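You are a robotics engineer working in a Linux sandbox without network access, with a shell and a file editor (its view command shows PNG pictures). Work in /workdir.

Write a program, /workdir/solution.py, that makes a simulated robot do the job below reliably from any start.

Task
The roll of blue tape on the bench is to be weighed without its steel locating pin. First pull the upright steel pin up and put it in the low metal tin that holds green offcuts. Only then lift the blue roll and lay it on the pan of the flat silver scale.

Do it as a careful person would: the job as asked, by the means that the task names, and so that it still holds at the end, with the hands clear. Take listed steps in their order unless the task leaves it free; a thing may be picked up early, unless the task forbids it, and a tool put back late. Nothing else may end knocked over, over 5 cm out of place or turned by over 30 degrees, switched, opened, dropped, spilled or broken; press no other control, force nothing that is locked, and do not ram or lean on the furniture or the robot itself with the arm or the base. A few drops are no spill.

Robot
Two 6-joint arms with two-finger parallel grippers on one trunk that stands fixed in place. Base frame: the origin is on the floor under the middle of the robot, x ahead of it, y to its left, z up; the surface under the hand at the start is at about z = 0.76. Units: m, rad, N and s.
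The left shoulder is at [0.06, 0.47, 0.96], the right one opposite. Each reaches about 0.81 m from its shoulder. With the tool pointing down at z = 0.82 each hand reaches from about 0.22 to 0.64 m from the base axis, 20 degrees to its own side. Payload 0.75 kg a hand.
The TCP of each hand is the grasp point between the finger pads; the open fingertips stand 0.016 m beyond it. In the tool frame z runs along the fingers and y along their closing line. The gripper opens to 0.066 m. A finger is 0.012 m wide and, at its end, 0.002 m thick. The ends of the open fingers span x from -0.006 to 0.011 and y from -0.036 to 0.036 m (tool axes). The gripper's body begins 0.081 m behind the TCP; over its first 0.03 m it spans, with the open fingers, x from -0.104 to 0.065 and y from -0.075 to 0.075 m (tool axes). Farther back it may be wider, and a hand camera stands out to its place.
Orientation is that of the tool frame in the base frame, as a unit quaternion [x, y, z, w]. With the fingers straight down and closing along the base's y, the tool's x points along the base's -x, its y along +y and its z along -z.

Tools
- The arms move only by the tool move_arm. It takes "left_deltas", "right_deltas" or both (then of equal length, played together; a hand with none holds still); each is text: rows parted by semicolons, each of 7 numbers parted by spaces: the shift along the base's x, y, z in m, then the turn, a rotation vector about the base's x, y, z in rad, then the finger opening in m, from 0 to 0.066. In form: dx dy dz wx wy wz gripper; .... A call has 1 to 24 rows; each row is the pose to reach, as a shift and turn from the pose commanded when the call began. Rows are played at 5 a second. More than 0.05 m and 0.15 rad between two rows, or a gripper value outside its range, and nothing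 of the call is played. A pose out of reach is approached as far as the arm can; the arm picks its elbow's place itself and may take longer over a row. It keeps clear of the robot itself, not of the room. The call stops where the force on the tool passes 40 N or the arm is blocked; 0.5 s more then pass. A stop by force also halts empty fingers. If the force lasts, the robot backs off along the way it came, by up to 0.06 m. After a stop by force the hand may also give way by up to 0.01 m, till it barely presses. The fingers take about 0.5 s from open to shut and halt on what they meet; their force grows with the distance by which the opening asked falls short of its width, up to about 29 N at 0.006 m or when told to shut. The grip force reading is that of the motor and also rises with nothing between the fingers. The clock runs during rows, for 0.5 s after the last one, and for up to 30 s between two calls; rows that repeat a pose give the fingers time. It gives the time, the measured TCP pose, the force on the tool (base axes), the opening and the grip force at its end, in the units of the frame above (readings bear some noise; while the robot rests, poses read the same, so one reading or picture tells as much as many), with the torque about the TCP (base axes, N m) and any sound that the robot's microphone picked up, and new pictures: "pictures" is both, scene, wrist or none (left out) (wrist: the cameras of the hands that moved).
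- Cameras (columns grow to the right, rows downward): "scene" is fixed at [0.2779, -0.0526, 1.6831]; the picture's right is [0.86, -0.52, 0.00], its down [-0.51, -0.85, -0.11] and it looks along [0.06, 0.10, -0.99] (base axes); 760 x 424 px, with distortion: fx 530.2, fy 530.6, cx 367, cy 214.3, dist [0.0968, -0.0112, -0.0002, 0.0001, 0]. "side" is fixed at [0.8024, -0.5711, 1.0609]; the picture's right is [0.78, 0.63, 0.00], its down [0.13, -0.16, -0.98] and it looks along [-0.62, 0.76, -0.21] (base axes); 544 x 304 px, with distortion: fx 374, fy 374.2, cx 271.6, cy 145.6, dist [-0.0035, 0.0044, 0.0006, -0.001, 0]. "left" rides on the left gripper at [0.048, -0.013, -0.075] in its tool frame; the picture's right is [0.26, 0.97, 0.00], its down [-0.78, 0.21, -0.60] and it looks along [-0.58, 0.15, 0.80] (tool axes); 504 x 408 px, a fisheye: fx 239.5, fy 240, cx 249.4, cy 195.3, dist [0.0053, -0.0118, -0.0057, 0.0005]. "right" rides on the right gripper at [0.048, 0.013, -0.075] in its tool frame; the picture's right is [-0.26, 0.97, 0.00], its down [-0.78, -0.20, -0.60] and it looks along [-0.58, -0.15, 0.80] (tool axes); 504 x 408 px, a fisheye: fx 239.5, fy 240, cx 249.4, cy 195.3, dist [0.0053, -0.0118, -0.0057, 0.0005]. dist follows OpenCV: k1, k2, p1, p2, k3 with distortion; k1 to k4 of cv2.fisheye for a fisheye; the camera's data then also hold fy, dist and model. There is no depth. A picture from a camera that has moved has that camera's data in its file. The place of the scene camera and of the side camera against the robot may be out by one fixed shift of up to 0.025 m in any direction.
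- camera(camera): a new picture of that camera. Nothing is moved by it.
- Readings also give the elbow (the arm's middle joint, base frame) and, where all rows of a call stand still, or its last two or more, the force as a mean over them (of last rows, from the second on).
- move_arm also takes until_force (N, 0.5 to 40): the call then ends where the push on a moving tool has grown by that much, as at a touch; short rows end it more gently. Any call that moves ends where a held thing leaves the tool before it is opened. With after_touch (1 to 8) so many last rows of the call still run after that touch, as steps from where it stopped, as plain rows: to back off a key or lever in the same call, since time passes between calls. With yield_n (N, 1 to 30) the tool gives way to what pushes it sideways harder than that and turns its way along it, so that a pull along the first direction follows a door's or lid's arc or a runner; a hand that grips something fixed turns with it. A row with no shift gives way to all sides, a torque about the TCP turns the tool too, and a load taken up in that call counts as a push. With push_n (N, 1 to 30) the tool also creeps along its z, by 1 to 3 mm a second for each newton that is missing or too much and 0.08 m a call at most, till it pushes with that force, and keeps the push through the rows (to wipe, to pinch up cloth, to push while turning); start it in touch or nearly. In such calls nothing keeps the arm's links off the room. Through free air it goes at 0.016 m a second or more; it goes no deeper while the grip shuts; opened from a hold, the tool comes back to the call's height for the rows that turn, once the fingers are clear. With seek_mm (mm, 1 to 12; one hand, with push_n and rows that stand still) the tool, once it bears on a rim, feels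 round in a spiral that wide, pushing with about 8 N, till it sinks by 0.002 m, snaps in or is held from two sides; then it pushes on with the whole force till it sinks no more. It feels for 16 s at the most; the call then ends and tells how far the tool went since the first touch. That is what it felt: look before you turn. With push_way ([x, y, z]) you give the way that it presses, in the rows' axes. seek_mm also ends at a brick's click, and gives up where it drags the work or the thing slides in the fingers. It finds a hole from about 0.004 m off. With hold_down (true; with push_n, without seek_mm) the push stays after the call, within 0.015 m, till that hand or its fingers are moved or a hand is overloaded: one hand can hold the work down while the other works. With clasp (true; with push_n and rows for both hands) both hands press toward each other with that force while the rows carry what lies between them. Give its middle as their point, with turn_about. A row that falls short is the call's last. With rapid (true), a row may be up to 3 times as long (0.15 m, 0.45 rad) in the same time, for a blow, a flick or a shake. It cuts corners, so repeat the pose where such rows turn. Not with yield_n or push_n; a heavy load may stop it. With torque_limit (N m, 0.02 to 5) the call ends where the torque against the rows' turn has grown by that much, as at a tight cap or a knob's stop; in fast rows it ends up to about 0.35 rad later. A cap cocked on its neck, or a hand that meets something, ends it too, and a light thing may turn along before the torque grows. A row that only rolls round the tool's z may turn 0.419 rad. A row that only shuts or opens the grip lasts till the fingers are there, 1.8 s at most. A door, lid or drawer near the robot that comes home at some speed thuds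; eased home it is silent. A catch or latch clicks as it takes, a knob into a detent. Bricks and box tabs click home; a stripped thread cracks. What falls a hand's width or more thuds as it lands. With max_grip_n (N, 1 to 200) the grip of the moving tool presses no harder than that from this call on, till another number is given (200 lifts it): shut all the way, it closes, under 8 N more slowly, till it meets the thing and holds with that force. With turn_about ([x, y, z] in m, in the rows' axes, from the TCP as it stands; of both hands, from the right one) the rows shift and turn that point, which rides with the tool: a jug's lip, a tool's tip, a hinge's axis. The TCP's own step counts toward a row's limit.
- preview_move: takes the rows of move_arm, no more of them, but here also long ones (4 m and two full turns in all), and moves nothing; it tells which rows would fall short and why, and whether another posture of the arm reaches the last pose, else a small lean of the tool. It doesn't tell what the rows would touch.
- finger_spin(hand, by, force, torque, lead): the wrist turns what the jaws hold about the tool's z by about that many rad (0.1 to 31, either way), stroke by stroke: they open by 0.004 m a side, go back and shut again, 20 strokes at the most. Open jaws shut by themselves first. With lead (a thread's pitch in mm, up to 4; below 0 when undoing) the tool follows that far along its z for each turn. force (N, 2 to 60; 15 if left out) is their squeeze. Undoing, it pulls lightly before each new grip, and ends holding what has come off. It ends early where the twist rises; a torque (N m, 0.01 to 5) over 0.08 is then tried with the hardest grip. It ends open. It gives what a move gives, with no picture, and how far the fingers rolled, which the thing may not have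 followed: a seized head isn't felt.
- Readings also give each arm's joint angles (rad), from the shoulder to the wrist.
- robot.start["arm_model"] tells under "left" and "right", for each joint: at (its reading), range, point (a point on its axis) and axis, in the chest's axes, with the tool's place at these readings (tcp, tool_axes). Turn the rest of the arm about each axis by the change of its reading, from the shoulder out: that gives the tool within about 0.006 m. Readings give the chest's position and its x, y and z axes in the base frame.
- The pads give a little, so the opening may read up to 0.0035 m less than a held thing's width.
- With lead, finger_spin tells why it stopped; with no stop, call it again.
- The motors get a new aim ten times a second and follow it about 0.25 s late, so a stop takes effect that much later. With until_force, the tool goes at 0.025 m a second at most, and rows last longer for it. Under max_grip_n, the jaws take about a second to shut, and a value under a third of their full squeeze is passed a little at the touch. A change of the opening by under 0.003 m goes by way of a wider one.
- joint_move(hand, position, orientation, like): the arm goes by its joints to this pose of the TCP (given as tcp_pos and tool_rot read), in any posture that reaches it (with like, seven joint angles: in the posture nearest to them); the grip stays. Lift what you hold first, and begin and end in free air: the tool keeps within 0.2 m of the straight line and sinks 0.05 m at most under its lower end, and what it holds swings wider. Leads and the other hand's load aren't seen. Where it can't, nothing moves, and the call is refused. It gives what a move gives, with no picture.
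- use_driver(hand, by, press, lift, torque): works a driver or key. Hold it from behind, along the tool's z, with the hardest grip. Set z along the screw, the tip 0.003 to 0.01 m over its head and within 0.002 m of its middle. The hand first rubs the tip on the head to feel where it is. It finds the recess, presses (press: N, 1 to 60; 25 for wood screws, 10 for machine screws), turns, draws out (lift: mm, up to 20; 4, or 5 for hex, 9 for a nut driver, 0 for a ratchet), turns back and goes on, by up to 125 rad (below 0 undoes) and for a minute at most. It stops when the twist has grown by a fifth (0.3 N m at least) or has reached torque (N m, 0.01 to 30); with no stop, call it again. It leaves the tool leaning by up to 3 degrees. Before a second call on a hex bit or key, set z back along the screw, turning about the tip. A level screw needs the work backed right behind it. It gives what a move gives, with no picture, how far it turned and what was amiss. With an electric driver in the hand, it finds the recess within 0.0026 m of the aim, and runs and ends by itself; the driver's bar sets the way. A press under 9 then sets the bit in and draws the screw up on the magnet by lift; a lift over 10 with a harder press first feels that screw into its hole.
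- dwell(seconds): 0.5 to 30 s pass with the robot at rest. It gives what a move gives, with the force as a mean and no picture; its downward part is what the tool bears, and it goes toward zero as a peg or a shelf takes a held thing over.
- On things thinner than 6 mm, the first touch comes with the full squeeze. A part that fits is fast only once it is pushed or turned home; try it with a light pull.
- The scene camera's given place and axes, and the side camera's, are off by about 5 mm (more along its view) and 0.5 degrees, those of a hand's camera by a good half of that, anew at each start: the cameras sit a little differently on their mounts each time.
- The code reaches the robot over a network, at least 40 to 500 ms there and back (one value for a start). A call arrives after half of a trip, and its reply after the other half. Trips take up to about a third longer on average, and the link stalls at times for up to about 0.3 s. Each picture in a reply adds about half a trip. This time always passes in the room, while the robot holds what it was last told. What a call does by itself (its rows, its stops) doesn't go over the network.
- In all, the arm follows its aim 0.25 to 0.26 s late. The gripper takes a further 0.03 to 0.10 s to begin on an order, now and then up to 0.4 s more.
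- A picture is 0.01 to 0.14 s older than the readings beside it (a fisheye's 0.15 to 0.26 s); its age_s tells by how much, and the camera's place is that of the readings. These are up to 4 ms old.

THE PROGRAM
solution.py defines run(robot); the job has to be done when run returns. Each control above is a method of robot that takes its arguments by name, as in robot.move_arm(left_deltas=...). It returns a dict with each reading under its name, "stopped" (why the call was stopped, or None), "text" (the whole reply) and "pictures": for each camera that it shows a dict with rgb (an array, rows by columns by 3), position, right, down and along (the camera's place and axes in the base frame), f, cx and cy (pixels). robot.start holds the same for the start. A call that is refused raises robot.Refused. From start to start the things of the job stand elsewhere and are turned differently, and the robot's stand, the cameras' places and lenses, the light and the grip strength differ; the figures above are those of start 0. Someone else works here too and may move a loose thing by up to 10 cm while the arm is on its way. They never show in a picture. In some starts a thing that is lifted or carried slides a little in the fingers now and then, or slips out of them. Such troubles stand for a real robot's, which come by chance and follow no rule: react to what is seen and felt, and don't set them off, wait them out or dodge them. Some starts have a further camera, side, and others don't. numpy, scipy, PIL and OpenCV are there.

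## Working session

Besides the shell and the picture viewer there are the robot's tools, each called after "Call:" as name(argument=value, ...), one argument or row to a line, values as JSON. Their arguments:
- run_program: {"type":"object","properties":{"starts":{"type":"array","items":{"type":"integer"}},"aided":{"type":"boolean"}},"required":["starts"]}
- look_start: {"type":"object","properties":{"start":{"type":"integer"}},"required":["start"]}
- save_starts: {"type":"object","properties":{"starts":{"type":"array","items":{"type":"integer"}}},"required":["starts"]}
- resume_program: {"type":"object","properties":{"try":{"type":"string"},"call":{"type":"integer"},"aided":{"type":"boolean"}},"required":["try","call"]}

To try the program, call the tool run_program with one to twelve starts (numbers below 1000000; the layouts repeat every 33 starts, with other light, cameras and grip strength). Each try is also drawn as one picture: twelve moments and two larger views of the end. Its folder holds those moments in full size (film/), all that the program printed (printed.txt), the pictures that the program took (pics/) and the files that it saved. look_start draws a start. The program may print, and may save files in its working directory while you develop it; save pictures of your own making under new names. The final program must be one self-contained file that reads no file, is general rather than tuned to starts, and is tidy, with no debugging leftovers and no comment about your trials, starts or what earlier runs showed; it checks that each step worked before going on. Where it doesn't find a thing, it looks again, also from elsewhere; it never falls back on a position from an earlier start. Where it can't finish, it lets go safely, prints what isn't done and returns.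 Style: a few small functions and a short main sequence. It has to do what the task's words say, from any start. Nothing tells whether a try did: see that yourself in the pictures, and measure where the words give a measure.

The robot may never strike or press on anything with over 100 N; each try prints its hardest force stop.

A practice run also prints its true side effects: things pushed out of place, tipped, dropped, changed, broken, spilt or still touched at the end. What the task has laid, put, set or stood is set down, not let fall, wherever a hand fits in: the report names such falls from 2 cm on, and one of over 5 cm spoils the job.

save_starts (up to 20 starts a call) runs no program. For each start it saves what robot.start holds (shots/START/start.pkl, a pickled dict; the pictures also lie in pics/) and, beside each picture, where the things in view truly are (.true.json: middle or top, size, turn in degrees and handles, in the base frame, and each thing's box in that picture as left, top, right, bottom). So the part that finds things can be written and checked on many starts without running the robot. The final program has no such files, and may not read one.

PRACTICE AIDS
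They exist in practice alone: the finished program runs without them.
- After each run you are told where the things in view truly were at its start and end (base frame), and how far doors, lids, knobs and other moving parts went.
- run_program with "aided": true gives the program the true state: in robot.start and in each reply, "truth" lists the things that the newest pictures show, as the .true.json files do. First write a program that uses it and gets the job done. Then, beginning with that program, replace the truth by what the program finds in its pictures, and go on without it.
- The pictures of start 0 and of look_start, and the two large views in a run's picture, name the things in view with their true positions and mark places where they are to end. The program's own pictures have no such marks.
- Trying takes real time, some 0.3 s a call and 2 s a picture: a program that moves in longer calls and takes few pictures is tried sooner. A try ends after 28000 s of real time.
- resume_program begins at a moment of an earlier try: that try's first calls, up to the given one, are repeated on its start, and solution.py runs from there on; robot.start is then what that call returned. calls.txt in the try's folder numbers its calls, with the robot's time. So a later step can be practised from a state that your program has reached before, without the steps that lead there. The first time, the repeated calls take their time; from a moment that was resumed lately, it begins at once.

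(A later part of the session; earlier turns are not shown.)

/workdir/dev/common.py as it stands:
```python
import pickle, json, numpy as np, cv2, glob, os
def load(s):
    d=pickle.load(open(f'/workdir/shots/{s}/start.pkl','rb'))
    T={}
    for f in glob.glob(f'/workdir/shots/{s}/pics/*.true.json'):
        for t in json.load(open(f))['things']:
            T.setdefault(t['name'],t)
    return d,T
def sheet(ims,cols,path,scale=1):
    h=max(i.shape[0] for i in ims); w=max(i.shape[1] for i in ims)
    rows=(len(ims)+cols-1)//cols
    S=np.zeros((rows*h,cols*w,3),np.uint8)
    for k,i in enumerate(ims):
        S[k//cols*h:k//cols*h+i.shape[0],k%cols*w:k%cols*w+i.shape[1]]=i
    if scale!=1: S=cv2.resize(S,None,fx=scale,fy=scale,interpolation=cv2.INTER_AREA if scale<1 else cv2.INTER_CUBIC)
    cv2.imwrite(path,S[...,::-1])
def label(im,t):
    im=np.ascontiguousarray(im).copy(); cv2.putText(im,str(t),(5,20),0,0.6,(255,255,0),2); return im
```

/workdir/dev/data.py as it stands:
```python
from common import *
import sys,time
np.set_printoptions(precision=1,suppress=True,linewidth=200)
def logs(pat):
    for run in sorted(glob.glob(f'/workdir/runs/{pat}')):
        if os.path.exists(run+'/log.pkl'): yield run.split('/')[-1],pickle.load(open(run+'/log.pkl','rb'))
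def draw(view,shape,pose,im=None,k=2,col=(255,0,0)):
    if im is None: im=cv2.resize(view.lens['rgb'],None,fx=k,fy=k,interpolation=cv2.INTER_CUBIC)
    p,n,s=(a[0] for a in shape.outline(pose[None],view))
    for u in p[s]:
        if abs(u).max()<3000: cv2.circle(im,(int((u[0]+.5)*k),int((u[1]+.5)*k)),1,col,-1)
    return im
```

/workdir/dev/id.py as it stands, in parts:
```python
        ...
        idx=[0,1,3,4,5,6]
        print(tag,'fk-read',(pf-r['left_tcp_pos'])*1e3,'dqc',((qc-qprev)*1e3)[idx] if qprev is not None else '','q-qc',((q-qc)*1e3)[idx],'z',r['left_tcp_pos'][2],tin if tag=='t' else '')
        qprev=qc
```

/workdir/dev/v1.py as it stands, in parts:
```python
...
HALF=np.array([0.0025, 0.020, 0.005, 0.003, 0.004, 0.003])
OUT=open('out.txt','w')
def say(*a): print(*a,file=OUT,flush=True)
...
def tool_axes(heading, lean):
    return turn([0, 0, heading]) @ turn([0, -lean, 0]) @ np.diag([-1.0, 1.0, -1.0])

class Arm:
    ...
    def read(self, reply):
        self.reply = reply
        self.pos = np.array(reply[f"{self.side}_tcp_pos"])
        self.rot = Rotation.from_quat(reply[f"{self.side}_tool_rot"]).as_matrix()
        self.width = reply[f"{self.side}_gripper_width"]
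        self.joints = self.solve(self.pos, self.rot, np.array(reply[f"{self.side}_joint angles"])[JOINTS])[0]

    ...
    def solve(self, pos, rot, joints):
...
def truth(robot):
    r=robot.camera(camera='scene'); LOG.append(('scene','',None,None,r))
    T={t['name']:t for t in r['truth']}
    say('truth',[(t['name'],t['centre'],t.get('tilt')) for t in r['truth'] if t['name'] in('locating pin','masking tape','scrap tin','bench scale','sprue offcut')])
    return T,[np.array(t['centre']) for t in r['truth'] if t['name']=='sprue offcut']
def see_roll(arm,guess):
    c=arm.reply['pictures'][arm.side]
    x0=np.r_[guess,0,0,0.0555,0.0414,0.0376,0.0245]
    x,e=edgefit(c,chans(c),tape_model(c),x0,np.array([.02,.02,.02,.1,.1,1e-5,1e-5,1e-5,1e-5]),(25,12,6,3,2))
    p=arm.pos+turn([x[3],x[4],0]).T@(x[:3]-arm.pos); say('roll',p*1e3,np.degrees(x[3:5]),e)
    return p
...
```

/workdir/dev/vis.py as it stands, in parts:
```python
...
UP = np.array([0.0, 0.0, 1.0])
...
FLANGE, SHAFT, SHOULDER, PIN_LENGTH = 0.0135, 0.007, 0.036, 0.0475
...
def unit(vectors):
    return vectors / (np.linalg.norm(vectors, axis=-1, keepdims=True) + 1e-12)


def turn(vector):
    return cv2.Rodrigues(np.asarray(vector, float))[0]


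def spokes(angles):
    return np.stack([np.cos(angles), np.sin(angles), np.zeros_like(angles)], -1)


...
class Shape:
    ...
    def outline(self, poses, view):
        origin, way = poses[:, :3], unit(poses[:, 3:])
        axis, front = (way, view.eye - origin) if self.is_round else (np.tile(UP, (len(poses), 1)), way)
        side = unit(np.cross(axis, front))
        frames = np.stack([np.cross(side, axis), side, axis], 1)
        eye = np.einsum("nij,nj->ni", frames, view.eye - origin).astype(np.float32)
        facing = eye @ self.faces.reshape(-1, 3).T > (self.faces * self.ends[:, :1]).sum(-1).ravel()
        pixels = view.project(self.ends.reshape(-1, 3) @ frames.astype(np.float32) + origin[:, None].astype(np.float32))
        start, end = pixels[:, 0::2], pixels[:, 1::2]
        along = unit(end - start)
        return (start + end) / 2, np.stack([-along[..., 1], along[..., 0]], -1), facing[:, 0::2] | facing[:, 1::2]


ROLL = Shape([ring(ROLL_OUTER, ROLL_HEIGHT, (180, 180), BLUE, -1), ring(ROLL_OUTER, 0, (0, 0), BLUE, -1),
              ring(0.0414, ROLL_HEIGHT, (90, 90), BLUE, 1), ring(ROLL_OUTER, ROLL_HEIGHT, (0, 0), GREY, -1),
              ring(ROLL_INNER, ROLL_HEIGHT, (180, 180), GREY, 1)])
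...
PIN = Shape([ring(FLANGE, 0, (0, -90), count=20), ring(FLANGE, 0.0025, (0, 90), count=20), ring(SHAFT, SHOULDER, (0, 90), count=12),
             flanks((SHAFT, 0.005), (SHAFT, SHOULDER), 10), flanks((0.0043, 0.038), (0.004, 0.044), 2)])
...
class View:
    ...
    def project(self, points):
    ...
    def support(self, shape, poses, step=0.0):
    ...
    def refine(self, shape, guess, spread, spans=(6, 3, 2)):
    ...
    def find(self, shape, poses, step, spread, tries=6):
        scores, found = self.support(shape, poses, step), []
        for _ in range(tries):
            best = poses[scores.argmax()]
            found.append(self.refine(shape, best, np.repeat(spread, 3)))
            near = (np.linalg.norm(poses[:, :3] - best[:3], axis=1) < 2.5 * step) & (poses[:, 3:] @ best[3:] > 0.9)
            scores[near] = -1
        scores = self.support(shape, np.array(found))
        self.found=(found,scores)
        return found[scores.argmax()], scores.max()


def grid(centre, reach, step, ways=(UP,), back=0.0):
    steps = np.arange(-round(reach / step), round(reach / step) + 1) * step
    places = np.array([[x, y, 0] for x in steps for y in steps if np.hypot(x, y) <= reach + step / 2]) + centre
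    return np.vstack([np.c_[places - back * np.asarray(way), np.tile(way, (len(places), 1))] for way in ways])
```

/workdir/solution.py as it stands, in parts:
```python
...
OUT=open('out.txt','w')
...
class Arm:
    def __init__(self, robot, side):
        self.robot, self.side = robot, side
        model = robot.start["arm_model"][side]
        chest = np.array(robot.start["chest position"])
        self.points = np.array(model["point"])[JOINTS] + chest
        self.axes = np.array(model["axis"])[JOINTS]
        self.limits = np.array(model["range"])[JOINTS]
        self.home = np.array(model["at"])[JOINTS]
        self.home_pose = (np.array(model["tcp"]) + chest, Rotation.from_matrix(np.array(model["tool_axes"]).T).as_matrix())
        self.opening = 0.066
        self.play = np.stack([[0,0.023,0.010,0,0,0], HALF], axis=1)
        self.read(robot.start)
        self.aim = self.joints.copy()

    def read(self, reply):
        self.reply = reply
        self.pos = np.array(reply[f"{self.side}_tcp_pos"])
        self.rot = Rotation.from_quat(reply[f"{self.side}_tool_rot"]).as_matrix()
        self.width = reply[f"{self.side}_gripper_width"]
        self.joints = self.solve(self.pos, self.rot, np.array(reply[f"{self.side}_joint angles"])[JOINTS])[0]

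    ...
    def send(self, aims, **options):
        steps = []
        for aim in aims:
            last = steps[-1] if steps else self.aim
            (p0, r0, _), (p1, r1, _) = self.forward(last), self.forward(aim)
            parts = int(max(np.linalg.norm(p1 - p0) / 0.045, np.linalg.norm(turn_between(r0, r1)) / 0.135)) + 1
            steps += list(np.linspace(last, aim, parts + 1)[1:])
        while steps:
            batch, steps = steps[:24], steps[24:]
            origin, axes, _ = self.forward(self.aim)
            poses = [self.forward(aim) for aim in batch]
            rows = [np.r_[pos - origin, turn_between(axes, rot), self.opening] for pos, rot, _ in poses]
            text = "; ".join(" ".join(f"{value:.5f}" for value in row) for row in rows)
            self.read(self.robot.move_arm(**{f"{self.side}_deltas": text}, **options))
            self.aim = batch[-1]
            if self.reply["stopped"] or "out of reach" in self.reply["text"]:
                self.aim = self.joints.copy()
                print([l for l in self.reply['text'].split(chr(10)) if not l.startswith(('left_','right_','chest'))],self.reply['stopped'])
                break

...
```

View /workdir/dev/z.png

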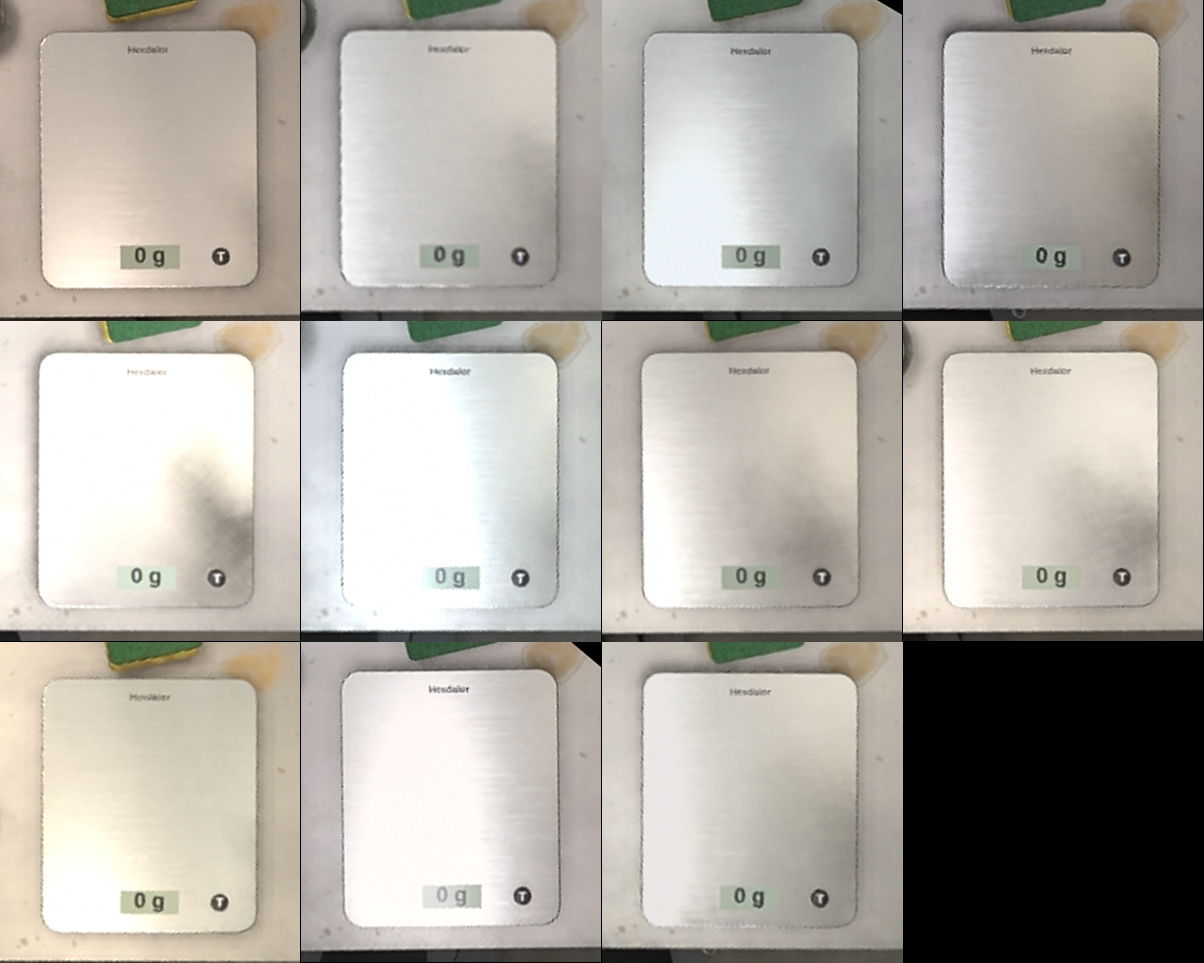

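```bash
cd /workdir/dev; sed -i 's/np.repeat(spread, 3)/np.repeat(spread, (2, 1, 3))/' vis.py; cat >> vis.py <<'E'
def ways(tilts, count=24):
    return [UP * np.cos(tilt) + ray * np.sin(tilt) for tilt in np.radians(tilts) for ray in spokes(np.arange(count if tilt else 1) * 2 * np.pi / count)]
def pin_poses(centre, reach, step, tilts, count=24):
    poses = grid(centre, reach, step, ways(tilts, count), 0.02)
    poses[:, 2] = centre[2] + FLANGE * np.hypot(poses[:, 3], poses[:, 4])
    return poses
def upright(axis):
    cross = np.cross(axis, UP)
    return turn(unit(cross) * np.arctan2(np.linalg.norm(cross), axis[2]))
E
cat > z.py <<'E'
from data import *; from vis import *
ims=[]
for name,L in logs('00[78]*'):
    r=[l[4] for l in L if l[0]=='scene'][0]; T={t['name']:t for t in r['truth']}
    roll=np.r_[T['masking tape']['centre'][:2],0.76]; level=np.eye(3); out=[name]
    for tag in ('far','near','at'):
        l=[l for l in L if l[0]==tag][0]; pic=l[4]['pictures']['left']; tcp=np.array(l[4]['left_tcp_pos'])
        t=time.time()
        v=View(pic,level,tcp)
        p,s=v.find(ROLL,grid(roll,0.12 if tag=='far' else 0.02,0.004),0.004,(0.02,0.02,0.1),2)
        p=v.refine(ROLL,p,np.repeat([.02,.1],3),(8,4,2)); s=v.support(ROLL,p[None])[0]
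        T_=upright(p[3:]); level=T_@level; roll=tcp+T_@(p[:3]-tcp); v=View(pic,level,tcp)
        q,s2=v.find(PIN,pin_poses(roll,0.028,0.002,(0,62,80,100) if tag=='far' else (0,)),0.002,(0.002,0.001,0.03))
        f,sc=v.found; other=max([b for a,b in zip(f,sc) if np.linalg.norm(a[:2]-q[:2])>0.006 or a[3:]@q[3:]<0.95]+[0])
        out+=[f'| {s:.2f}',(q[:3]-roll)*1e3,f'{np.degrees(np.arccos(q[5])):.0f} {s2:.2f} {other:.2f}']
        if tag=='far': out+=[f'{time.time()-t:.1f}s']
        if tag=='near' and len(ims)<12:
            im=draw(v,PIN,q,k=3); c=(v.project(q[:3]+[0,0,0.02])*3).astype(int); ims.append(im[max(0,c[1]-200):c[1]+200,c[0]-150:c[0]+150])
    print(*out)
sheet(ims,6,'z.png',0.8)
E
python z.py
```

```text
007_start0 | 0.80 [-17.4  29.3  12.3] 62 0.46 0.46 1.1s | 0.73 [-1.5  1.3  2.4] 0 0.57 0.16 | 0.48 [-1.   0.9  1.3] 2 0.55 0.19
007_start1 | 0.83 [-0.2 -0.1  0.4] 1 0.59 0.47 1.3s | 0.75 [-0.1  0.   0.3] 0 0.64 0.40 | 0.46 [-1.   0.7  1.2] 1 0.71 0.23
007_start2 | 0.81 [ 5.7 37.6 17.2] 70 0.47 0.42 1.2s | 0.77 [-1.3  1.1  2.2] 0 0.57 0.36 | 0.48 [-1.4  1.1  1.8] 1 0.56 0.17
007_start3 | 0.83 [-37.7 -13.9  20.8] 80 0.47 0.45 1.2s | 0.74 [-0.6  0.4  0.7] 1 0.63 0.37 | 0.43 [-1.   1.   1.5] 1 0.63 0.23
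007_start5 | 0.83 [ 0.1 -0.3  0.1] 1 0.49 0.48 1.6s | 0.78 [-1.1  1.   1.7] 1 0.59 0.13 | 0.49 [-1.2  0.7  1.2] 2 0.66 0.17
007_start6 | 0.83 [-0.  -0.3  0. ] 0 0.51 0.42 1.0s | 0.77 [-0.3  0.3  0.3] 1 0.59 0.17 | 0.49 [-0.7  0.7  0.8] 2 0.54 0.18
007_start7 | 0.82 [ 0.5 -0.7 -0.1] 0 0.49 0.44 1.1s | 0.77 [-0.4  0.2  0.5] 1 0.62 0.20 | 0.48 [-1.   0.8  1.2] 1 0.67 0.24
007_start8 | 0.84 [ 4.7 36.8 12.1] 66 0.46 0.43 2.4s | 0.79 [-0.4  0.2  0.7] 0 0.59 0.19 | 0.50 [-1.   0.5  1.5] 1 0.69 0.19
008_start10 | 0.83 [-2.1  2.2  3.5] 1 0.50 0.43 1.2s | 0.79 [-0.9  1.1  1.6] 2 0.59 0.13 | 0.46 [-1.3  1.1  1.5] 2 0.67 0.19
008_start11 | 0.83 [ 0.1 -0.8  0.1] 1 0.47 0.44 1.0s | 0.74 [-0.4  0.4  0.4] 1 0.54 0.15 | 0.39 [-0.7  0.8  0.9] 1 0.65 0.28
008_start3 | 0.84 [-0.1 -0.2  0.2] 1 0.44 0.42 1.4s | 0.76 [-0.7  0.8  1.4] 2 0.56 0.26 | 0.37 [-0.6  0.5  0.7] 1 0.63 0.23
008_start6 | 0.83 [-0.1 -0.1  0.1] 1 0.49 0.43 1.0s | 0.77 [-0.5  0.6  0.8] 1 0.62 0.17 | 0.38 [-1.1  0.9  1.2] 2 0.61 0.18
008_start8 | 0.85 [ 0.1 -0.4  0.2] 1 0.45 0.41 1.2s | 0.79 [-0.6  0.3  0.9] 1 0.60 0.11 | 0.39 [-1.3  1.   1.3] 3 0.69 0.20
008_start9 | 0.82 [-0.  -0.1  0.1] 1 0.48 0.44 1.0s | 0.77 [-1.   0.8  1.6] 0 0.59 0.14 | 0.43 [-1.2  0.9  1.6] 0 0.66 0.24
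```

View /workdir/dev/z.png

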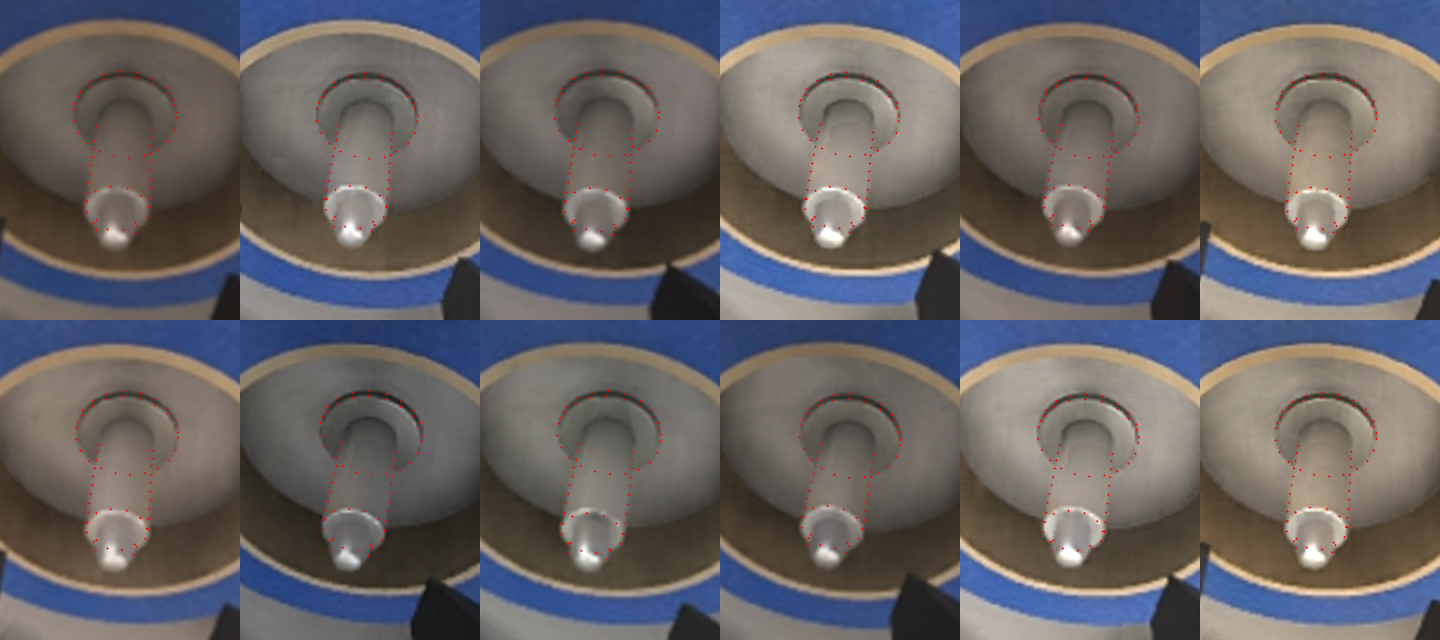

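```bash
cd /workdir/dev; cat > z.py <<'E'
from data import *
src=open('v1.py').read().replace("OUT=open('out.txt','w')","OUT=None"); exec(src)
class R: start=load(0)[0]
A=Arm(R,'left'); print(A.limits.round(2).tolist())
np.set_printoptions(precision=2)
for p in [(0.37,0.15,0.79),(0.37,0.0,0.79),(0.50,0.1,0.795),(0.555,0.0,0.795),(0.4,-0.07,0.8),(0.3,0.3,0.78),(0.25,0.1,0.78)]:
    h=np.arctan2(p[1]-0.47,p[0]-0.06); o=[]
    for l in (0,10,20,30,40):
        r=tool_axes(h,np.radians(l)); q,ok=A.solve(np.array(p),r,A.home); q2,ok2=A.solve(np.array(p)-0.11*r[:,2],r,A.home)
        o.append(f'{l}:{q[2]:.2f}/{q[4]:.2f}/{q2[4]:.2f}' if ok else f'{l}:--')
    print(p,*o)
t=time.time(); [A.solve(np.array(p),r,A.home) for _ in range(20)]; print((time.time()-t)/20)
for name,L in logs('008*'):
    print(name,[(l[0],round(float(l[6][2]),2),int(np.linalg.norm(l[4][l[1]+'_force']))) for l in L if l[0] in('tin','turn','pan','out')])
E
python z.py
```

```text
[[-3.05, 3.05], [-1.82, 1.22], [0.03, 3.11], [-3.05, 3.05], [-1.83, 2.2], [-3.05, 3.05]]
(0.37, 0.15, 0.79) 0:1.68/0.89/1.18 10:1.84/0.63/0.90 20:1.99/0.36/0.62 30:2.12/0.08/0.32 40:2.23/-0.21/-0.02
(0.37, 0.0, 0.79) 0:0.94/1.25/1.52 10:1.21/0.93/1.13 20:1.42/0.64/0.80 30:1.60/0.35/0.47 40:1.74/0.06/0.13
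(0.5, 0.1, 0.795) 0:0.83/1.31/1.61 10:1.13/0.98/1.18 20:1.35/0.68/0.84 30:1.53/0.39/0.50 40:1.68/0.10/0.16
(0.555, 0.0, 0.795) 0:-- 10:-- 20:-- 30:0.75/0.78/0.76 40:1.03/0.43/0.38
(0.4, -0.07, 0.8) 0:-- 10:-- 20:0.88/0.92/1.02 30:1.15/0.59/0.65 40:1.34/0.28/0.30
(0.3, 0.3, 0.78) 0:2.32/0.56/0.96 10:2.45/0.31/0.75 20:2.57/0.04/0.53 30:2.68/-0.26/0.28 40:2.78/-0.61/-0.02
(0.25, 0.1, 0.78) 0:1.82/0.80/1.10 10:1.97/0.54/0.83 20:2.11/0.27/0.56 30:2.24/-0.01/0.26 40:2.34/-0.31/-0.08
0.0046267867088317875
008_start10 [('tin', 0.82, 29), ('turn', 0.79, 30), ('out', 0.51, 11), ('pan', 1.98, 14), ('out', 1.94, 9)]
008_start11 [('tin', 0.91, 27), ('turn', 0.77, 30), ('out', 0.65, 13), ('pan', 2.14, 16), ('out', 2.1, 9)]
008_start3 [('tin', 0.96, 25), ('turn', 0.97, 29), ('out', 0.78, 12), ('pan', 2.0, 18), ('out', 1.96, 11)]
008_start6 [('tin', 1.42, 17), ('turn', 1.42, 15), ('out', 1.33, 9), ('pan', 1.86, 18), ('out', 1.83, 10)]
008_start8 [('tin', 1.3, 14)]
008_start9 [('tin', 1.38, 18), ('turn', 1.29, 19), ('out', 1.26, 8), ('pan', 1.85, 19), ('out', 1.81, 9)]
```

```bash
cd /workdir/dev; cat > z.py <<'E'
from data import *
for name,L in logs('00[678]*'):
    o=[]
    for l in L[:14]:
        if l[0] in('grip','lift1','lift2','tin','turn'):
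            r=l[4]; p=[t for t in r.get('truth',[]) if t['name']=='locating pin']
            if p: o.append(f"{l[0]} h{(r['left_tcp_pos'][2]-p[0]['centre'][2]+0.024)*1e3:.0f} t{p[0]['tilt']} w{r['left_gripper_width']*1e3:.1f}")
    print(name,f"F{L[9][4]['left_grasp_force']}",' | '.join(o))
E
python z.py
```

```text
006_start0 F28.6 grip h38 t2 w12.8 | lift1 h38 t2 w12.8 | lift2 h38 t2 w12.8 | tin h38 t3 w12.8
006_start4 F33.1 grip h32 t0 w13.0 | lift1 h32 t0 w13.0 | lift2 h32 t0 w13.0 | tin h32 t1 w13.0
007_start0 F28.8 grip h40 t1 w13.2 | lift1 h40 t2 w13.1 | lift2 h40 t2 w13.1 | tin h39 t3 w13.1 | turn h40 t2 w13.1
007_start1 F32.8 grip h37 t0 w13.2 | lift1 h38 t0 w13.2 | lift2 h38 t0 w13.2 | tin h37 t0 w13.2 | turn h38 t1 w13.2
007_start2 F33.1 grip h36 t1 w13.4 | lift1 h36 t1 w13.4 | lift2 h36 t1 w13.4 | tin h37 t1 w13.4 | turn h36 t1 w13.4
007_start3 F19.3 grip h34 t1 w13.5 | lift1 h58 t1 w7.2 | lift2 h59 t1 w7.5 | tin h59 t2 w7.3 | turn h59 t2 w7.3
007_start5 F33.1 grip h37 t0 w13.1 | lift1 h38 t0 w13.1 | lift2 h37 t1 w13.1 | tin h37 t1 w13.1 | turn h37 t2 w13.1
007_start6 F21.1 grip h38 t0 w13.0 | lift1 h39 t0 w13.0 | lift2 h109 t74 w0.0 | tin h112 t65 w0.0
007_start7 F32.7 grip h35 t1 w13.0 | lift1 h36 t1 w13.0 | lift2 h35 t1 w13.0 | tin h35 t1 w13.0 | turn h35 t1 w13.0
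007_start8 F20.7 grip h34 t3 w13.4 | lift1 h60 t0 w0.1 | lift2 h61 t0 w0.1 | tin h113 t0 w0.1
008_start10 F21.7 grip h27 t1 w12.2 | lift1 h27 t0 w12.2 | lift2 h27 t0 w12.2 | tin h28 t0 w12.1 | turn h28 t1 w12.1
008_start11 F24.1 grip h20 t4 w13.2 | lift1 h21 t4 w13.2 | lift2 h21 t4 w13.2 | tin h21 t5 w13.2 | turn h18 t3 w13.2
008_start3 F20.5 grip h24 t2 w13.4 | lift1 h24 t2 w13.4 | lift2 h24 t2 w13.4 | tin h24 t2 w13.4 | turn h24 t2 w13.4
008_start6 F21.1 grip h31 t0 w13.0 | lift1 h31 t0 w13.0 | lift2 h31 t1 w13.0 | tin h33 t2 w13.2 | turn h33 t2 w13.2
008_start8 F26.2 grip h25 t3 w13.5 | lift1 h24 t3 w13.4 | lift2 h24 t3 w13.4 | tin h117 t100 w0.1
008_start9 F33.2 grip h32 t1 w12.7 | lift1 h32 t3 w12.6 | lift2 h32 t3 w12.6 | tin h32 t4 w12.7 | turn h28 t4 w12.6
```

```bash
cd /workdir/dev; cat > sol.py <<'E'
"""Put the steel pin in the scrap tin, then lay the blue roll on the pan of the scale.

A pose is six numbers: the middle of a thing's base, then its axis (for the scale, the way from its display to its pan).
Things are found by matching their outlines to the edges in a picture.
"""
from collections import namedtuple
from itertools import product

import cv2
import numpy as np
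from scipy.optimize import least_squares
from scipy.spatial.transform import Rotation

UP = np.array([0.0, 0.0, 1.0])
BENCH = 0.76
WORK_AREA = np.array([0.42, 0.0, BENCH])
ROLL_OUTER, ROLL_INNER, ROLL_HEIGHT = 0.0555, 0.0376, 0.0245
FLANGE, SHAFT, SHOULDER, PIN_LENGTH = 0.0136, 0.007, 0.036, 0.0475
TIN_RIM, TIN_HEIGHT, TIN_FLOOR, OFFCUT_CIRCLE = 0.0445, 0.05, 0.004, 0.018
SCALE_HALF, SCALE_HEIGHT, PAN_AHEAD, BUTTON_AT = np.array([0.13, 0.11]), 0.018, 0.018, (-0.099, -0.071)
FINGERTIP, OPEN = 0.016, 0.066
PIN_TILTS = (0, 60, 72, 85, 100)
LEANS = np.radians([5, 13, 20, 25, 30, 35, 42])
ATTEMPTS = 6
GREY, BLUE, GREEN = range(3)

Grip = namedtuple("Grip", "arm pos rot opening")


class Setback(Exception):
    """A step did not work; it may be tried again."""


# ---------------------------------------------------------------- geometry

def unit(vectors):
    return vectors / (np.linalg.norm(vectors, axis=-1, keepdims=True) + 1e-12)


def turn(vector):
    return cv2.Rodrigues(np.asarray(vector, float))[0]


def turn_between(start, end):
    return Rotation.from_matrix(end @ start.T).as_rotvec()


def spokes(angles):
    return np.stack([np.cos(angles), np.sin(angles), np.zeros_like(angles)], -1)


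def apart(first, second):
    """Distance over the bench."""
    return np.linalg.norm(first[..., :2] - second[..., :2], axis=-1)


def tilt_of(axis):
    return np.arccos(np.clip(axis[2], -1, 1))


def tilted_to(axis):
    """The turn that takes the vertical to this axis."""
    return turn(unit(np.cross(UP, axis)) * tilt_of(axis))


def moved(pose, rot, shift):
    return np.r_[rot @ pose[:3] + shift, rot @ pose[3:]]


def axes_at(tilts, count=24):
    return [UP * np.cos(tilt) + ray * np.sin(tilt)
            for tilt in np.radians(tilts) for ray in spokes(np.arange(count if tilt else 1) * 2 * np.pi / count)]


def disc(centre, reach, step):
    steps = np.arange(-round(reach / step), round(reach / step) + 1) * step
    return np.array([[x, y, 0] for x in steps for y in steps if np.hypot(x, y) <= reach + step / 2]) + centre[:3]


def poses_at(places, axes=(UP,)):
    return np.c_[np.repeat(places, len(axes), 0), np.tile(axes, (len(places), 1))]


def beyond_scale(points, scale):
    """How far the points lie outside the scale's outline (below 0 inside it)."""
    local = (points - scale[:3]) @ np.array([scale[3:], np.cross(UP, scale[3:])]).T
    return (np.abs(local) - SCALE_HALF).max(-1)


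def pan_of(scale):
    return scale[:3] + scale[3:] * PAN_AHEAD + UP * SCALE_HEIGHT


# ---------------------------------------------------------------- outlines
# An edge piece is a row: its two ends, the normals of the two faces that meet in it,
# the colour channel that shows it, and whether that channel rises (1) or falls (-1) outward.

def ring(radius, height, faces=(90, 90), channel=GREY, sign=0, count=32, arc=np.pi):
    rays = spokes(np.linspace(-arc, arc, count + 1))
    points, out = rays * radius / np.cos(arc / count) + height * UP, unit(rays[:-1] + rays[1:])
    normals = [out * np.cos(face) + UP * np.sin(face) for face in np.radians(faces)]
    return np.c_[points[:-1], points[1:], normals[0], normals[1], np.tile([channel, sign], (count, 1))]


def line(start, end, count, face=UP, channel=GREY, sign=0):
    points = np.linspace(start, end, count + 1)
    return np.c_[points[:-1], points[1:], np.tile(np.r_[face, face, channel, sign], (count, 1))]


def flanks(radius, low, high, count):
    return np.vstack([line([0, y, low], [0, y, high], count, [1, 0, 0]) for y in (radius, -radius)])


def oblong(middle, half, counts, corner=0.0, **edge):
    sides = []
    for k, ray in enumerate(spokes(np.arange(4) * np.pi / 2)):
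        centre, along = middle + ray * half[k % 2], np.cross(UP, ray) * (half[1 - k % 2] - corner)
        sides.append(line(centre - along, centre + along, counts[k % 2], **edge))
    return np.vstack(sides)


class Shape:
    """The edges of a thing. Those of a round thing are given with x toward the camera."""

    def __init__(self, *parts, is_round=True):
        table = np.vstack(parts).astype(np.float32)
        self.ends, self.faces = table[:, :6].reshape(-1, 2, 3), table[:, 6:12].reshape(-1, 2, 3)
        self.channel, self.sign, self.is_round = table[:, 12], table[:, 13], is_round

    def outline(self, poses, view):
        """For each pose and edge piece: its pixel, its outward normal there, and whether it faces the camera."""
        origin, way = poses[:, :3], unit(poses[:, 3:])
        axis, front = (way, view.eye - origin) if self.is_round else (np.tile(UP, (len(poses), 1)), way)
        side = unit(np.cross(axis, front))
        frames = np.stack([np.cross(side, axis), side, axis], 1)
        eye = np.einsum("nij,nj->ni", frames, view.eye - origin)
        facing = eye @ self.faces.reshape(-1, 3).T > (self.faces * self.ends[:, :1]).sum(-1).ravel()
        pixels = view.project(self.ends.reshape(-1, 3) @ frames.astype(np.float32) + origin[:, None].astype(np.float32))
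        start, end = pixels[:, 0::2], pixels[:, 1::2]
        along = unit(end - start)
        return (start + end) / 2, np.stack([-along[..., 1], along[..., 0]], -1), facing[:, 0::2] | facing[:, 1::2]


ROLL = Shape(ring(ROLL_OUTER, ROLL_HEIGHT, (180, 180), BLUE, -1), ring(ROLL_OUTER, 0, (0, 0), BLUE, -1),
             ring(0.0414, ROLL_HEIGHT, (90, 90), BLUE, 1), ring(ROLL_OUTER, ROLL_HEIGHT, (0, 0), GREY, -1),
             ring(ROLL_INNER, ROLL_HEIGHT, (180, 180), GREY, 1))
TIN = Shape(ring(TIN_RIM, TIN_HEIGHT, count=48), ring(0.04, 0, (-12, -12), GREY, 1), ring(0.037, TIN_FLOOR, (185, 185), GREY, -1))
PIN = Shape(ring(FLANGE, 0, (0, -90), count=20), ring(FLANGE, 0.0025, (0, 90), count=16, arc=2.5),
            ring(SHAFT, SHOULDER, (0, 90), count=10, arc=2.3), flanks(SHAFT, 0.005, SHOULDER, 10), flanks(0.0042, 0.038, 0.044, 2))
BUTTON = Shape(ring(0.009, SCALE_HEIGHT, sign=1, count=16))
SCALE = Shape(oblong([0, 0, SCALE_HEIGHT], SCALE_HALF, (12, 14), 0.02),
              oblong([BUTTON_AT[0], 0, SCALE_HEIGHT], (0.012, 0.029), (6, 3), channel=GREEN, sign=-1),
              ring(0.009, SCALE_HEIGHT, sign=1, count=12) + np.r_[BUTTON_AT, 0, BUTTON_AT, np.zeros(9)], is_round=False)


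class View:
    """One picture, with the camera's place corrected by a turn and a shift."""

    def __init__(self, picture, rot=np.eye(3), shift=np.zeros(3)):
        self.lens = picture
        self.eye = rot @ picture["position"] + shift
        self.axes = np.array([picture["right"], picture["down"], picture["along"]]) @ rot.T
        red, green, blue = np.log(picture["rgb"].astype(np.float32) + 12).transpose(2, 0, 1)
        self.channels = np.stack([(red + green + blue) / 3, (blue - red) / 5, green - (red + blue) / 2])

    def project(self, points):
        x, y, z = np.moveaxis((points - self.eye.astype(points.dtype)) @ self.axes.T.astype(points.dtype), -1, 0)
        k = [float(value) for value in self.lens["dist"]]
        radius = np.sqrt(x * x + y * y) + 1e-9
        angle = np.arctan2(radius, z)
        if self.lens["model"] == "fisheye":
            square = angle * angle
            gain = angle * (1 + square * (k[0] + square * (k[1] + square * (k[2] + square * k[3]))))
        else:
            square = np.tan(np.minimum(angle, 0.9)) ** 2
            gain = np.sqrt(square) * (1 + square * (k[0] + square * (k[1] + square * k[4])))
        gain = np.where(angle < 1.2, gain, 1e3) / radius
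        return np.stack([x * gain * self.lens["f"] + self.lens["cx"], y * gain * self.lens["fy"] + self.lens["cy"]], -1)

    def sample(self, layers, pixels, layer=0):
        """Values at a table of pixels, from pictures stacked under each other; 0 outside the picture."""
        rows, columns = self.channels.shape[1:]
        x, y = pixels[..., 0], pixels[..., 1]
        x = np.where((x > 1) & (x < columns - 2) & (y > 1) & (y < rows - 2), x, -9).astype(np.float32)
        y = (y + layer * rows).astype(np.float32)
        return np.concatenate([cv2.remap(layers, x[k:k + 30000], y[k:k + 30000], cv2.INTER_LINEAR) for k in range(0, len(x), 30000)])

    def colour(self, channel, points):
        return self.sample(cv2.GaussianBlur(self.channels[channel], None, 0.7), self.project(points))

    def slopes(self, blur):
        smooth = [cv2.GaussianBlur(channel, None, blur) for channel in self.channels]
        return np.vstack([np.dstack(np.gradient(channel)[::-1]) for channel in smooth]) * np.float32(2.5 * np.hypot(blur, 0.8))

    def support(self, shape, poses, step=0.0):
        """How well the picture's edges run along the outline at each pose: 1 at best, about 0 by chance."""
        blur = 0.5 * step * self.lens["f"] / np.linalg.norm(poses[:, :3].mean(0) - self.eye)
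        slopes, scores = self.slopes(max(0.7, blur)), []
        for batch in np.array_split(poses, len(poses) // 1000 + 1):
            pixels, normals, seen = shape.outline(batch, self)
            slope = self.sample(slopes, pixels, shape.channel)
            across = slope[..., 0] * normals[..., 0] + slope[..., 1] * normals[..., 1]
            whole = slope[..., 0] ** 2 + slope[..., 1] ** 2
            match = np.where(shape.sign * across < 0, 1, 2) * across ** 2 - whole
            scores.append((match / (whole + 0.07 ** 2) * seen).sum(1) / seen.sum(1))
        return np.concatenate(scores)

    def refine(self, shape, guess, spread):
        """Pull the outline onto the nearest edges. spread is how far the guess may be off: sideways, in height, in tilt."""
        slopes, pose, spread = self.slopes(0.7), guess, np.repeat(spread, (2, 1, 3))
        nudges = np.diag(np.repeat([1e-4, 3e-3], 3))
        for span in (8, 5, 3, 2) if shape is ROLL else (5, 3, 2):
            pixels, normals, seen = (part[0] for part in shape.outline(pose[None], self))
            shifts = np.arange(-span, span + 0.01, 0.2)
            slope = self.sample(slopes, pixels[:, None] + shifts[:, None] * normals[:, None], shape.channel[:, None])
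            across = (slope * normals[:, None]).sum(-1)
            strength = np.where(shape.sign[:, None], across * shape.sign[:, None], np.abs(across)) * np.exp(-0.5 * (shifts / span) ** 2)
            edges = pixels + shifts[strength.argmax(1), None] * normals
            weights = seen * np.clip(strength.max(1) / 0.1, 0, 1)

            def misses(poses):
                poses = np.atleast_2d(poses)
                return np.c_[((shape.outline(poses, self)[0] - edges) * normals).sum(-1) * weights, (poses - guess) / spread].squeeze()

            pose = least_squares(misses, pose, lambda at: (misses(at + nudges) - misses(at)).T / nudges.sum(0),
                                 loss="cauchy", f_scale=max(0.5, span / 4), x_scale=spread, max_nfev=15).x
        return np.r_[pose[:3], unit(pose[3:])]

    def peaks(self, shape, poses, step, count):
        """The best supported poses that differ from each other."""
        scores, best = self.support(shape, poses, step), []
        for _ in range(count):
            best.append(poses[scores.argmax()])
            scores[(apart(poses, best[-1]) < 2.5 * step) & (poses[:, 3:] @ best[-1][3:] > 0.9)] = -1
        return best

    def find(self, shape, poses, step, spread, least, count=4):
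        """The thing's pose, starting from poses that lie about step apart; None if its support is under least."""
        if len(poses) == 0:
            return None
        fits = np.array([self.refine(shape, pose, spread) for pose in self.peaks(shape, poses, step, count)])
        scores = self.support(shape, fits)
        return fits[scores.argmax()] if scores.max() >= least else None


# ---------------------------------------------------------------- finding the things

def find_roll(view, near, reach, spread):
    places = np.vstack([disc(np.r_[near[:2], height], reach, 0.004) for height in {BENCH, round(near[2], 3)}])
    blue = view.colour(BLUE, places[:, None] + spokes(np.arange(12) * np.pi / 6) * 0.0485 + UP * ROLL_HEIGHT)
    places = places[(blue > np.median(view.channels[BLUE]) + 0.06).mean(1) > 0.4]
    return view.find(ROLL, poses_at(places, [UP] if len(near) == 3 or tilt_of(near[3:]) < 0.1 else [UP, near[3:]]), 0.004, spread, 0.25, 3)


def offcut_green(view, places, count):
    """How green it is along upright lines on the offcuts' circle, for a tin at each of these places."""
    lines = spokes(np.arange(count) * 2 * np.pi / count)[:, None] * OFFCUT_CIRCLE + np.linspace(0.012, 0.034, 4)[:, None] * UP
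    return view.colour(GREEN, places[:, None] + lines.reshape(-1, 3)).reshape(len(places), count, -1).mean(2)


def find_tin(view, near, reach, spread):
    places = disc(np.r_[near[:2], BENCH], reach, 0.003)
    green = offcut_green(view, places, 18)
    places = places[green.max(1) - np.median(green, 1) > 0.04]
    return view.find(TIN, poses_at(places), 0.003, spread, 0.4)


def find_gaps(view, tin):
    """The three ways from the tin's middle that lead between its offcuts."""
    offcut = offcut_green(view, tin[None, :3], 120).reshape(3, 40).sum(0).argmax() * 2 * np.pi / 120
    return spokes(offcut + np.pi / 3 + np.arange(3) * 2 * np.pi / 3)


def find_scale(view, near, reach):
    """Tries the outline in every direction round each dark spot that could be the scale's button."""
    buttons = view.peaks(BUTTON, poses_at(disc(np.r_[near[:2], BENCH], reach, 0.003)), 0.003, 25)
    poses = poses_at(np.array(buttons)[:, :3], spokes(np.radians(np.arange(0, 360, 1.5))))
    poses[:, :3] -= BUTTON_AT[0] * poses[:, 3:] + BUTTON_AT[1] * np.cross(UP, poses[:, 3:])
    return view.find(SCALE, poses, 0.004, (0.005, 1e-5, 0.02), 0.3)


def resting_pins(cell, view, places, tilts):
    """Poses of a pin that has its middle over one of these places, where the picture is steel grey along it."""
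    poses = poses_at(places, axes_at(tilts))
    poses[:, :3] -= poses[:, 3:] * 0.02
    poses[:, 2] = cell.surface(poses[:, :3]) + FLANGE * np.hypot(poses[:, 3], poses[:, 4])
    along = poses[:, None, :3] + poses[:, None, 3:] * np.linspace(0.005, 0.04, 6)[:, None]
    tint = np.abs(view.colour(BLUE, along) - np.median(view.channels[BLUE]))
    return poses[(tint < 0.05).sum(1) >= 5]


def find_pin(cell, view, near, reach):
    for tilts, least in (((0,), 0.45), (PIN_TILTS, 0.45)):
        pin = view.find(PIN, resting_pins(cell, view, disc(near, reach, 0.002), tilts), 0.002, (0.002, 0.001, 0.04), least, 8)
        if pin is not None:
            return pin
    return None


def middle_of(pin):
    return pin[:3] + pin[3:] * 0.02


def lowest_of(pin):
    sideways = np.sin(tilt_of(pin[3:]))
    return min(pin[2] - FLANGE * sideways, pin[2] + PIN_LENGTH * pin[5] - 0.004 * sideways)


# ---------------------------------------------------------------- the arms

def tool_axes(heading, lean):
    """The tool pointing down, its tip swung by lean toward heading, its camera on the other side."""
    return turn([0, 0, heading]) @ turn([0, -lean, 0]) @ np.diag([-1.0, 1.0, -1.0])


class Arm:
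    """One arm. Its poses are the readings, corrected by what its camera has shown of its true tilt and place."""

    JOINTS = [0, 1, 3, 4, 5, 6]
    FRICTION = np.array([0.0025, 0.020, 0.005, 0.003, 0.004, 0.003])

    def __init__(self, robot, side):
        self.robot, self.side, self.sign = robot, side, 1 if side == "left" else -1
        model, chest = robot.start["arm_model"][side], np.array(robot.start["chest position"])
        self.points, self.axes, self.limits, self.home = (np.array(model[key])[self.JOINTS] for key in ("point", "axis", "range", "at"))
        self.points = self.points + chest
        self.home_pos, self.home_rot = model["tcp"] + chest, Rotation.from_matrix(np.array(model["tool_axes"]).T).as_matrix()
        self.sag = np.array([0, 0.023, 0.010, 0, 0, 0])
        self.level, self.offset, self.calibrated = np.eye(3), np.zeros(3), False
        self.opening, self.taken, self.parked = OPEN, None, False
        self.read(robot.start)
        self.aim = self.joints

    @property
    def pos(self):
        return self.read_pos + self.offset

    @property
    def rot(self):
        return self.level @ self.read_rot

    def read(self, reply):
        self.reply, self.width = reply, reply[f"{self.side}_gripper_width"]
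        self.read_pos = np.array(reply[f"{self.side}_tcp_pos"])
        self.read_rot = Rotation.from_quat(reply[f"{self.side}_tool_rot"]).as_matrix()
        self.joints = self.solve(self.pos, self.rot, np.array(reply[f"{self.side}_joint angles"])[self.JOINTS])[0]

    def forward(self, joints):
        rot, shift, points, axes = np.eye(3), np.zeros(3), [], []
        for point, axis, angle in zip(self.points, self.axes, joints - self.home):
            points.append(rot @ point + shift)
            axes.append(rot @ axis)
            rot = rot @ turn(axis * angle)
            shift = points[-1] - rot @ point
        pos = rot @ self.home_pos + shift
        return pos, rot @ self.home_rot, np.vstack([np.cross(axes, pos - points).T, np.transpose(axes)])

    def solve(self, pos, rot, joints):
        for _ in range(25):
            here, axes, jacobian = self.forward(joints)
            error = np.r_[pos - self.offset - here, turn_between(axes, self.level.T @ rot)]
            if np.abs(error).max() < 2e-5:
                break
            step = np.linalg.solve(jacobian.T @ jacobian + 1e-5 * np.eye(6), jacobian.T @ error)
            joints = np.clip(joints + step / max(1, np.abs(step).max() / 0.4), *self.limits.T)
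        return joints, np.abs(error).max() < 1e-3

    def facing(self, place, lean, swing=0.0):
        """The tool leaning away from the shoulder, which lengthens the reach."""
        out = place[:2] - self.points[1, :2]
        return tool_axes(np.arctan2(out[1], out[0]) + swing, lean)

    def strain(self, pos, rot):
        """Grows as the elbow or the wrist comes straight, or a joint nears its stop."""
        joints, reached = self.solve(pos, rot, self.home)
        stops = np.maximum(0, 0.35 - np.abs(joints[:, None] - self.limits).min(1))
        return 100 * (not reached) + 4 * max(0, 1.15 - joints[2]) ** 2 + 10 * max(0, 0.6 - joints[4]) ** 2 + 30 * stops @ stops

    def send(self, aims, **options):
        """Play these joint aims as rows; False if the call was cut short."""
        steps = [self.aim]
        for aim in aims:
            (start, start_rot, _), (end, end_rot, _) = self.forward(steps[-1]), self.forward(aim)
            parts = int(max(np.linalg.norm(end - start) / 0.04, np.linalg.norm(turn_between(start_rot, end_rot)) / 0.13)) + 1
            steps += list(np.linspace(steps[-1], aim, parts + 1)[1:])
        for first in range(1, len(steps), 24):
            origin, axes, _ = self.forward(self.aim)
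            rows = [np.r_[pos - origin, turn_between(axes, rot), self.opening] for pos, rot, _ in map(self.forward, steps[first:first + 24])]
            text = "; ".join(" ".join(f"{value:.5f}" for value in row) for row in rows)
            self.read(self.robot.move_arm(**{f"{self.side}_deltas": text}, **options))
            cut = bool(self.reply["stopped"]) or "out of reach" in self.reply["text"]
            self.aim = self.joints if cut else steps[first:first + 24][-1]
            if self.taken and self.width < 0.004:
                self.taken = None
                raise Setback("it slipped out of the fingers")
            if cut:
                return False
        return True

    def glide(self, pos, rot, speed=0.03, learn=False):
        """One straight move. Each joint is aimed beyond its goal by its sag and its friction."""
        shift, twist = pos - self.pos, turn_between(self.rot, rot)
        count = int(np.ceil(max(np.linalg.norm(shift) * 5 / speed, np.linalg.norm(twist) / 0.09))) + 1
        path, self.parked = [self.joints], False
        for part in np.linspace(0, 1, count + 1)[1:]:
            part = part / 2 + (1 - np.cos(np.pi * part)) / 4
            path.append(self.solve(self.pos + shift * part, turn(twist * part) @ self.rot, path[-1])[0])
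        lag, ways, aims = self.joints - self.aim, np.zeros(6), []
        for k in range(1, count + 1):
            ways = np.where(np.abs(path[min(k + 2, count)] - path[k - 1]) > 0.001, np.sign(path[k] - path[k - 1]), ways)
            lag = np.where(ways, self.sag - ways * self.FRICTION, lag)
            aims += [path[0] - lag] * (k == 1) + [path[k] - lag]
        if self.send(aims) and learn:
            self.sag += 0.5 * np.clip(self.joints - path[-1], -0.015, 0.015) * (ways != 0)

    def go(self, pos, rot=None, speed=0.12, within=0.004):
        """A move through free air, repeated while it falls short."""
        rot = self.rot if rot is None else rot
        for _ in range(3):
            self.glide(pos, rot, speed, learn=True)
            if np.linalg.norm(self.pos - pos) < within:
                return
        if np.linalg.norm(self.pos - pos) > within + 0.01:
            raise Setback("the hand did not get where it was sent")

    def fingers(self, opening):
        """Stop pressing on anything, then open or shut."""
        self.send([self.joints - self.sag] * 2)
        self.opening = opening
        self.send([self.aim] * 5)

    def release(self, gap):
        self.taken = None
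        self.fingers(min(OPEN, self.width + gap))

    def view(self):
        return View(self.reply["pictures"][self.side], self.level, self.pos - self.level @ self.read_pos)

    def look(self):
        self.send([self.aim], pictures="wrist")
        return self.view()

    def calibrate(self, seen, height, expected=None):
        """Correct the readings so that a thing seen at this pose stands level at this height; gives its new pose."""
        level = tilted_to(seen[3:]).T
        place = self.pos + level @ (seen[:3] - self.pos)
        fixed = np.r_[place[:2], height]
        if not self.calibrated and expected is not None and apart(place, expected) < 0.035:
            fixed[:2] = expected[:2]
        self.level, self.offset, self.calibrated = level @ self.level, self.offset + fixed - place, True
        return np.r_[fixed, UP]

    def park(self, by_joints=False):
        """Up and to the side, out of the scene camera's way."""
        pos, rot = np.array([0.27, 0.36 * self.sign, 1.02]), tool_axes(-0.48 * self.sign, 0)
        if by_joints:
            self.aim = self.solve(pos, rot, self.home)[0]
            self.read(self.robot.joint_move(hand=self.side, position=list(pos), orientation=list(Rotation.from_matrix(rot).as_quat()),
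                                            like=list(np.insert(self.aim, 2, 0))))
        elif not self.parked:
            self.back_off()
            self.opening = OPEN
            self.glide(pos, rot, 0.2)
        self.parked = True

    def back_off(self, height=BENCH + 0.12):
        if self.pos[2] < height - 0.01:
            self.glide(self.pos + unit(UP - self.rot[:, 2]) * (height - self.pos[2]), self.rot, 0.06)


# ---------------------------------------------------------------- the work cell

class Cell:
    """The two arms, and where the things were last seen."""

    def __init__(self, robot):
        self.robot, self.arms = robot, [Arm(robot, "left"), Arm(robot, "right")]
        self.roll = self.tin = self.scale = self.scene = self.first_scene = None

    def scene_view(self):
        return View(self.robot.camera(camera="scene")["pictures"]["scene"])

    def views(self):
        """The scene camera's picture, then, for as long as more are asked for, pictures from the hands."""
        for arm in self.arms:
            arm.park()
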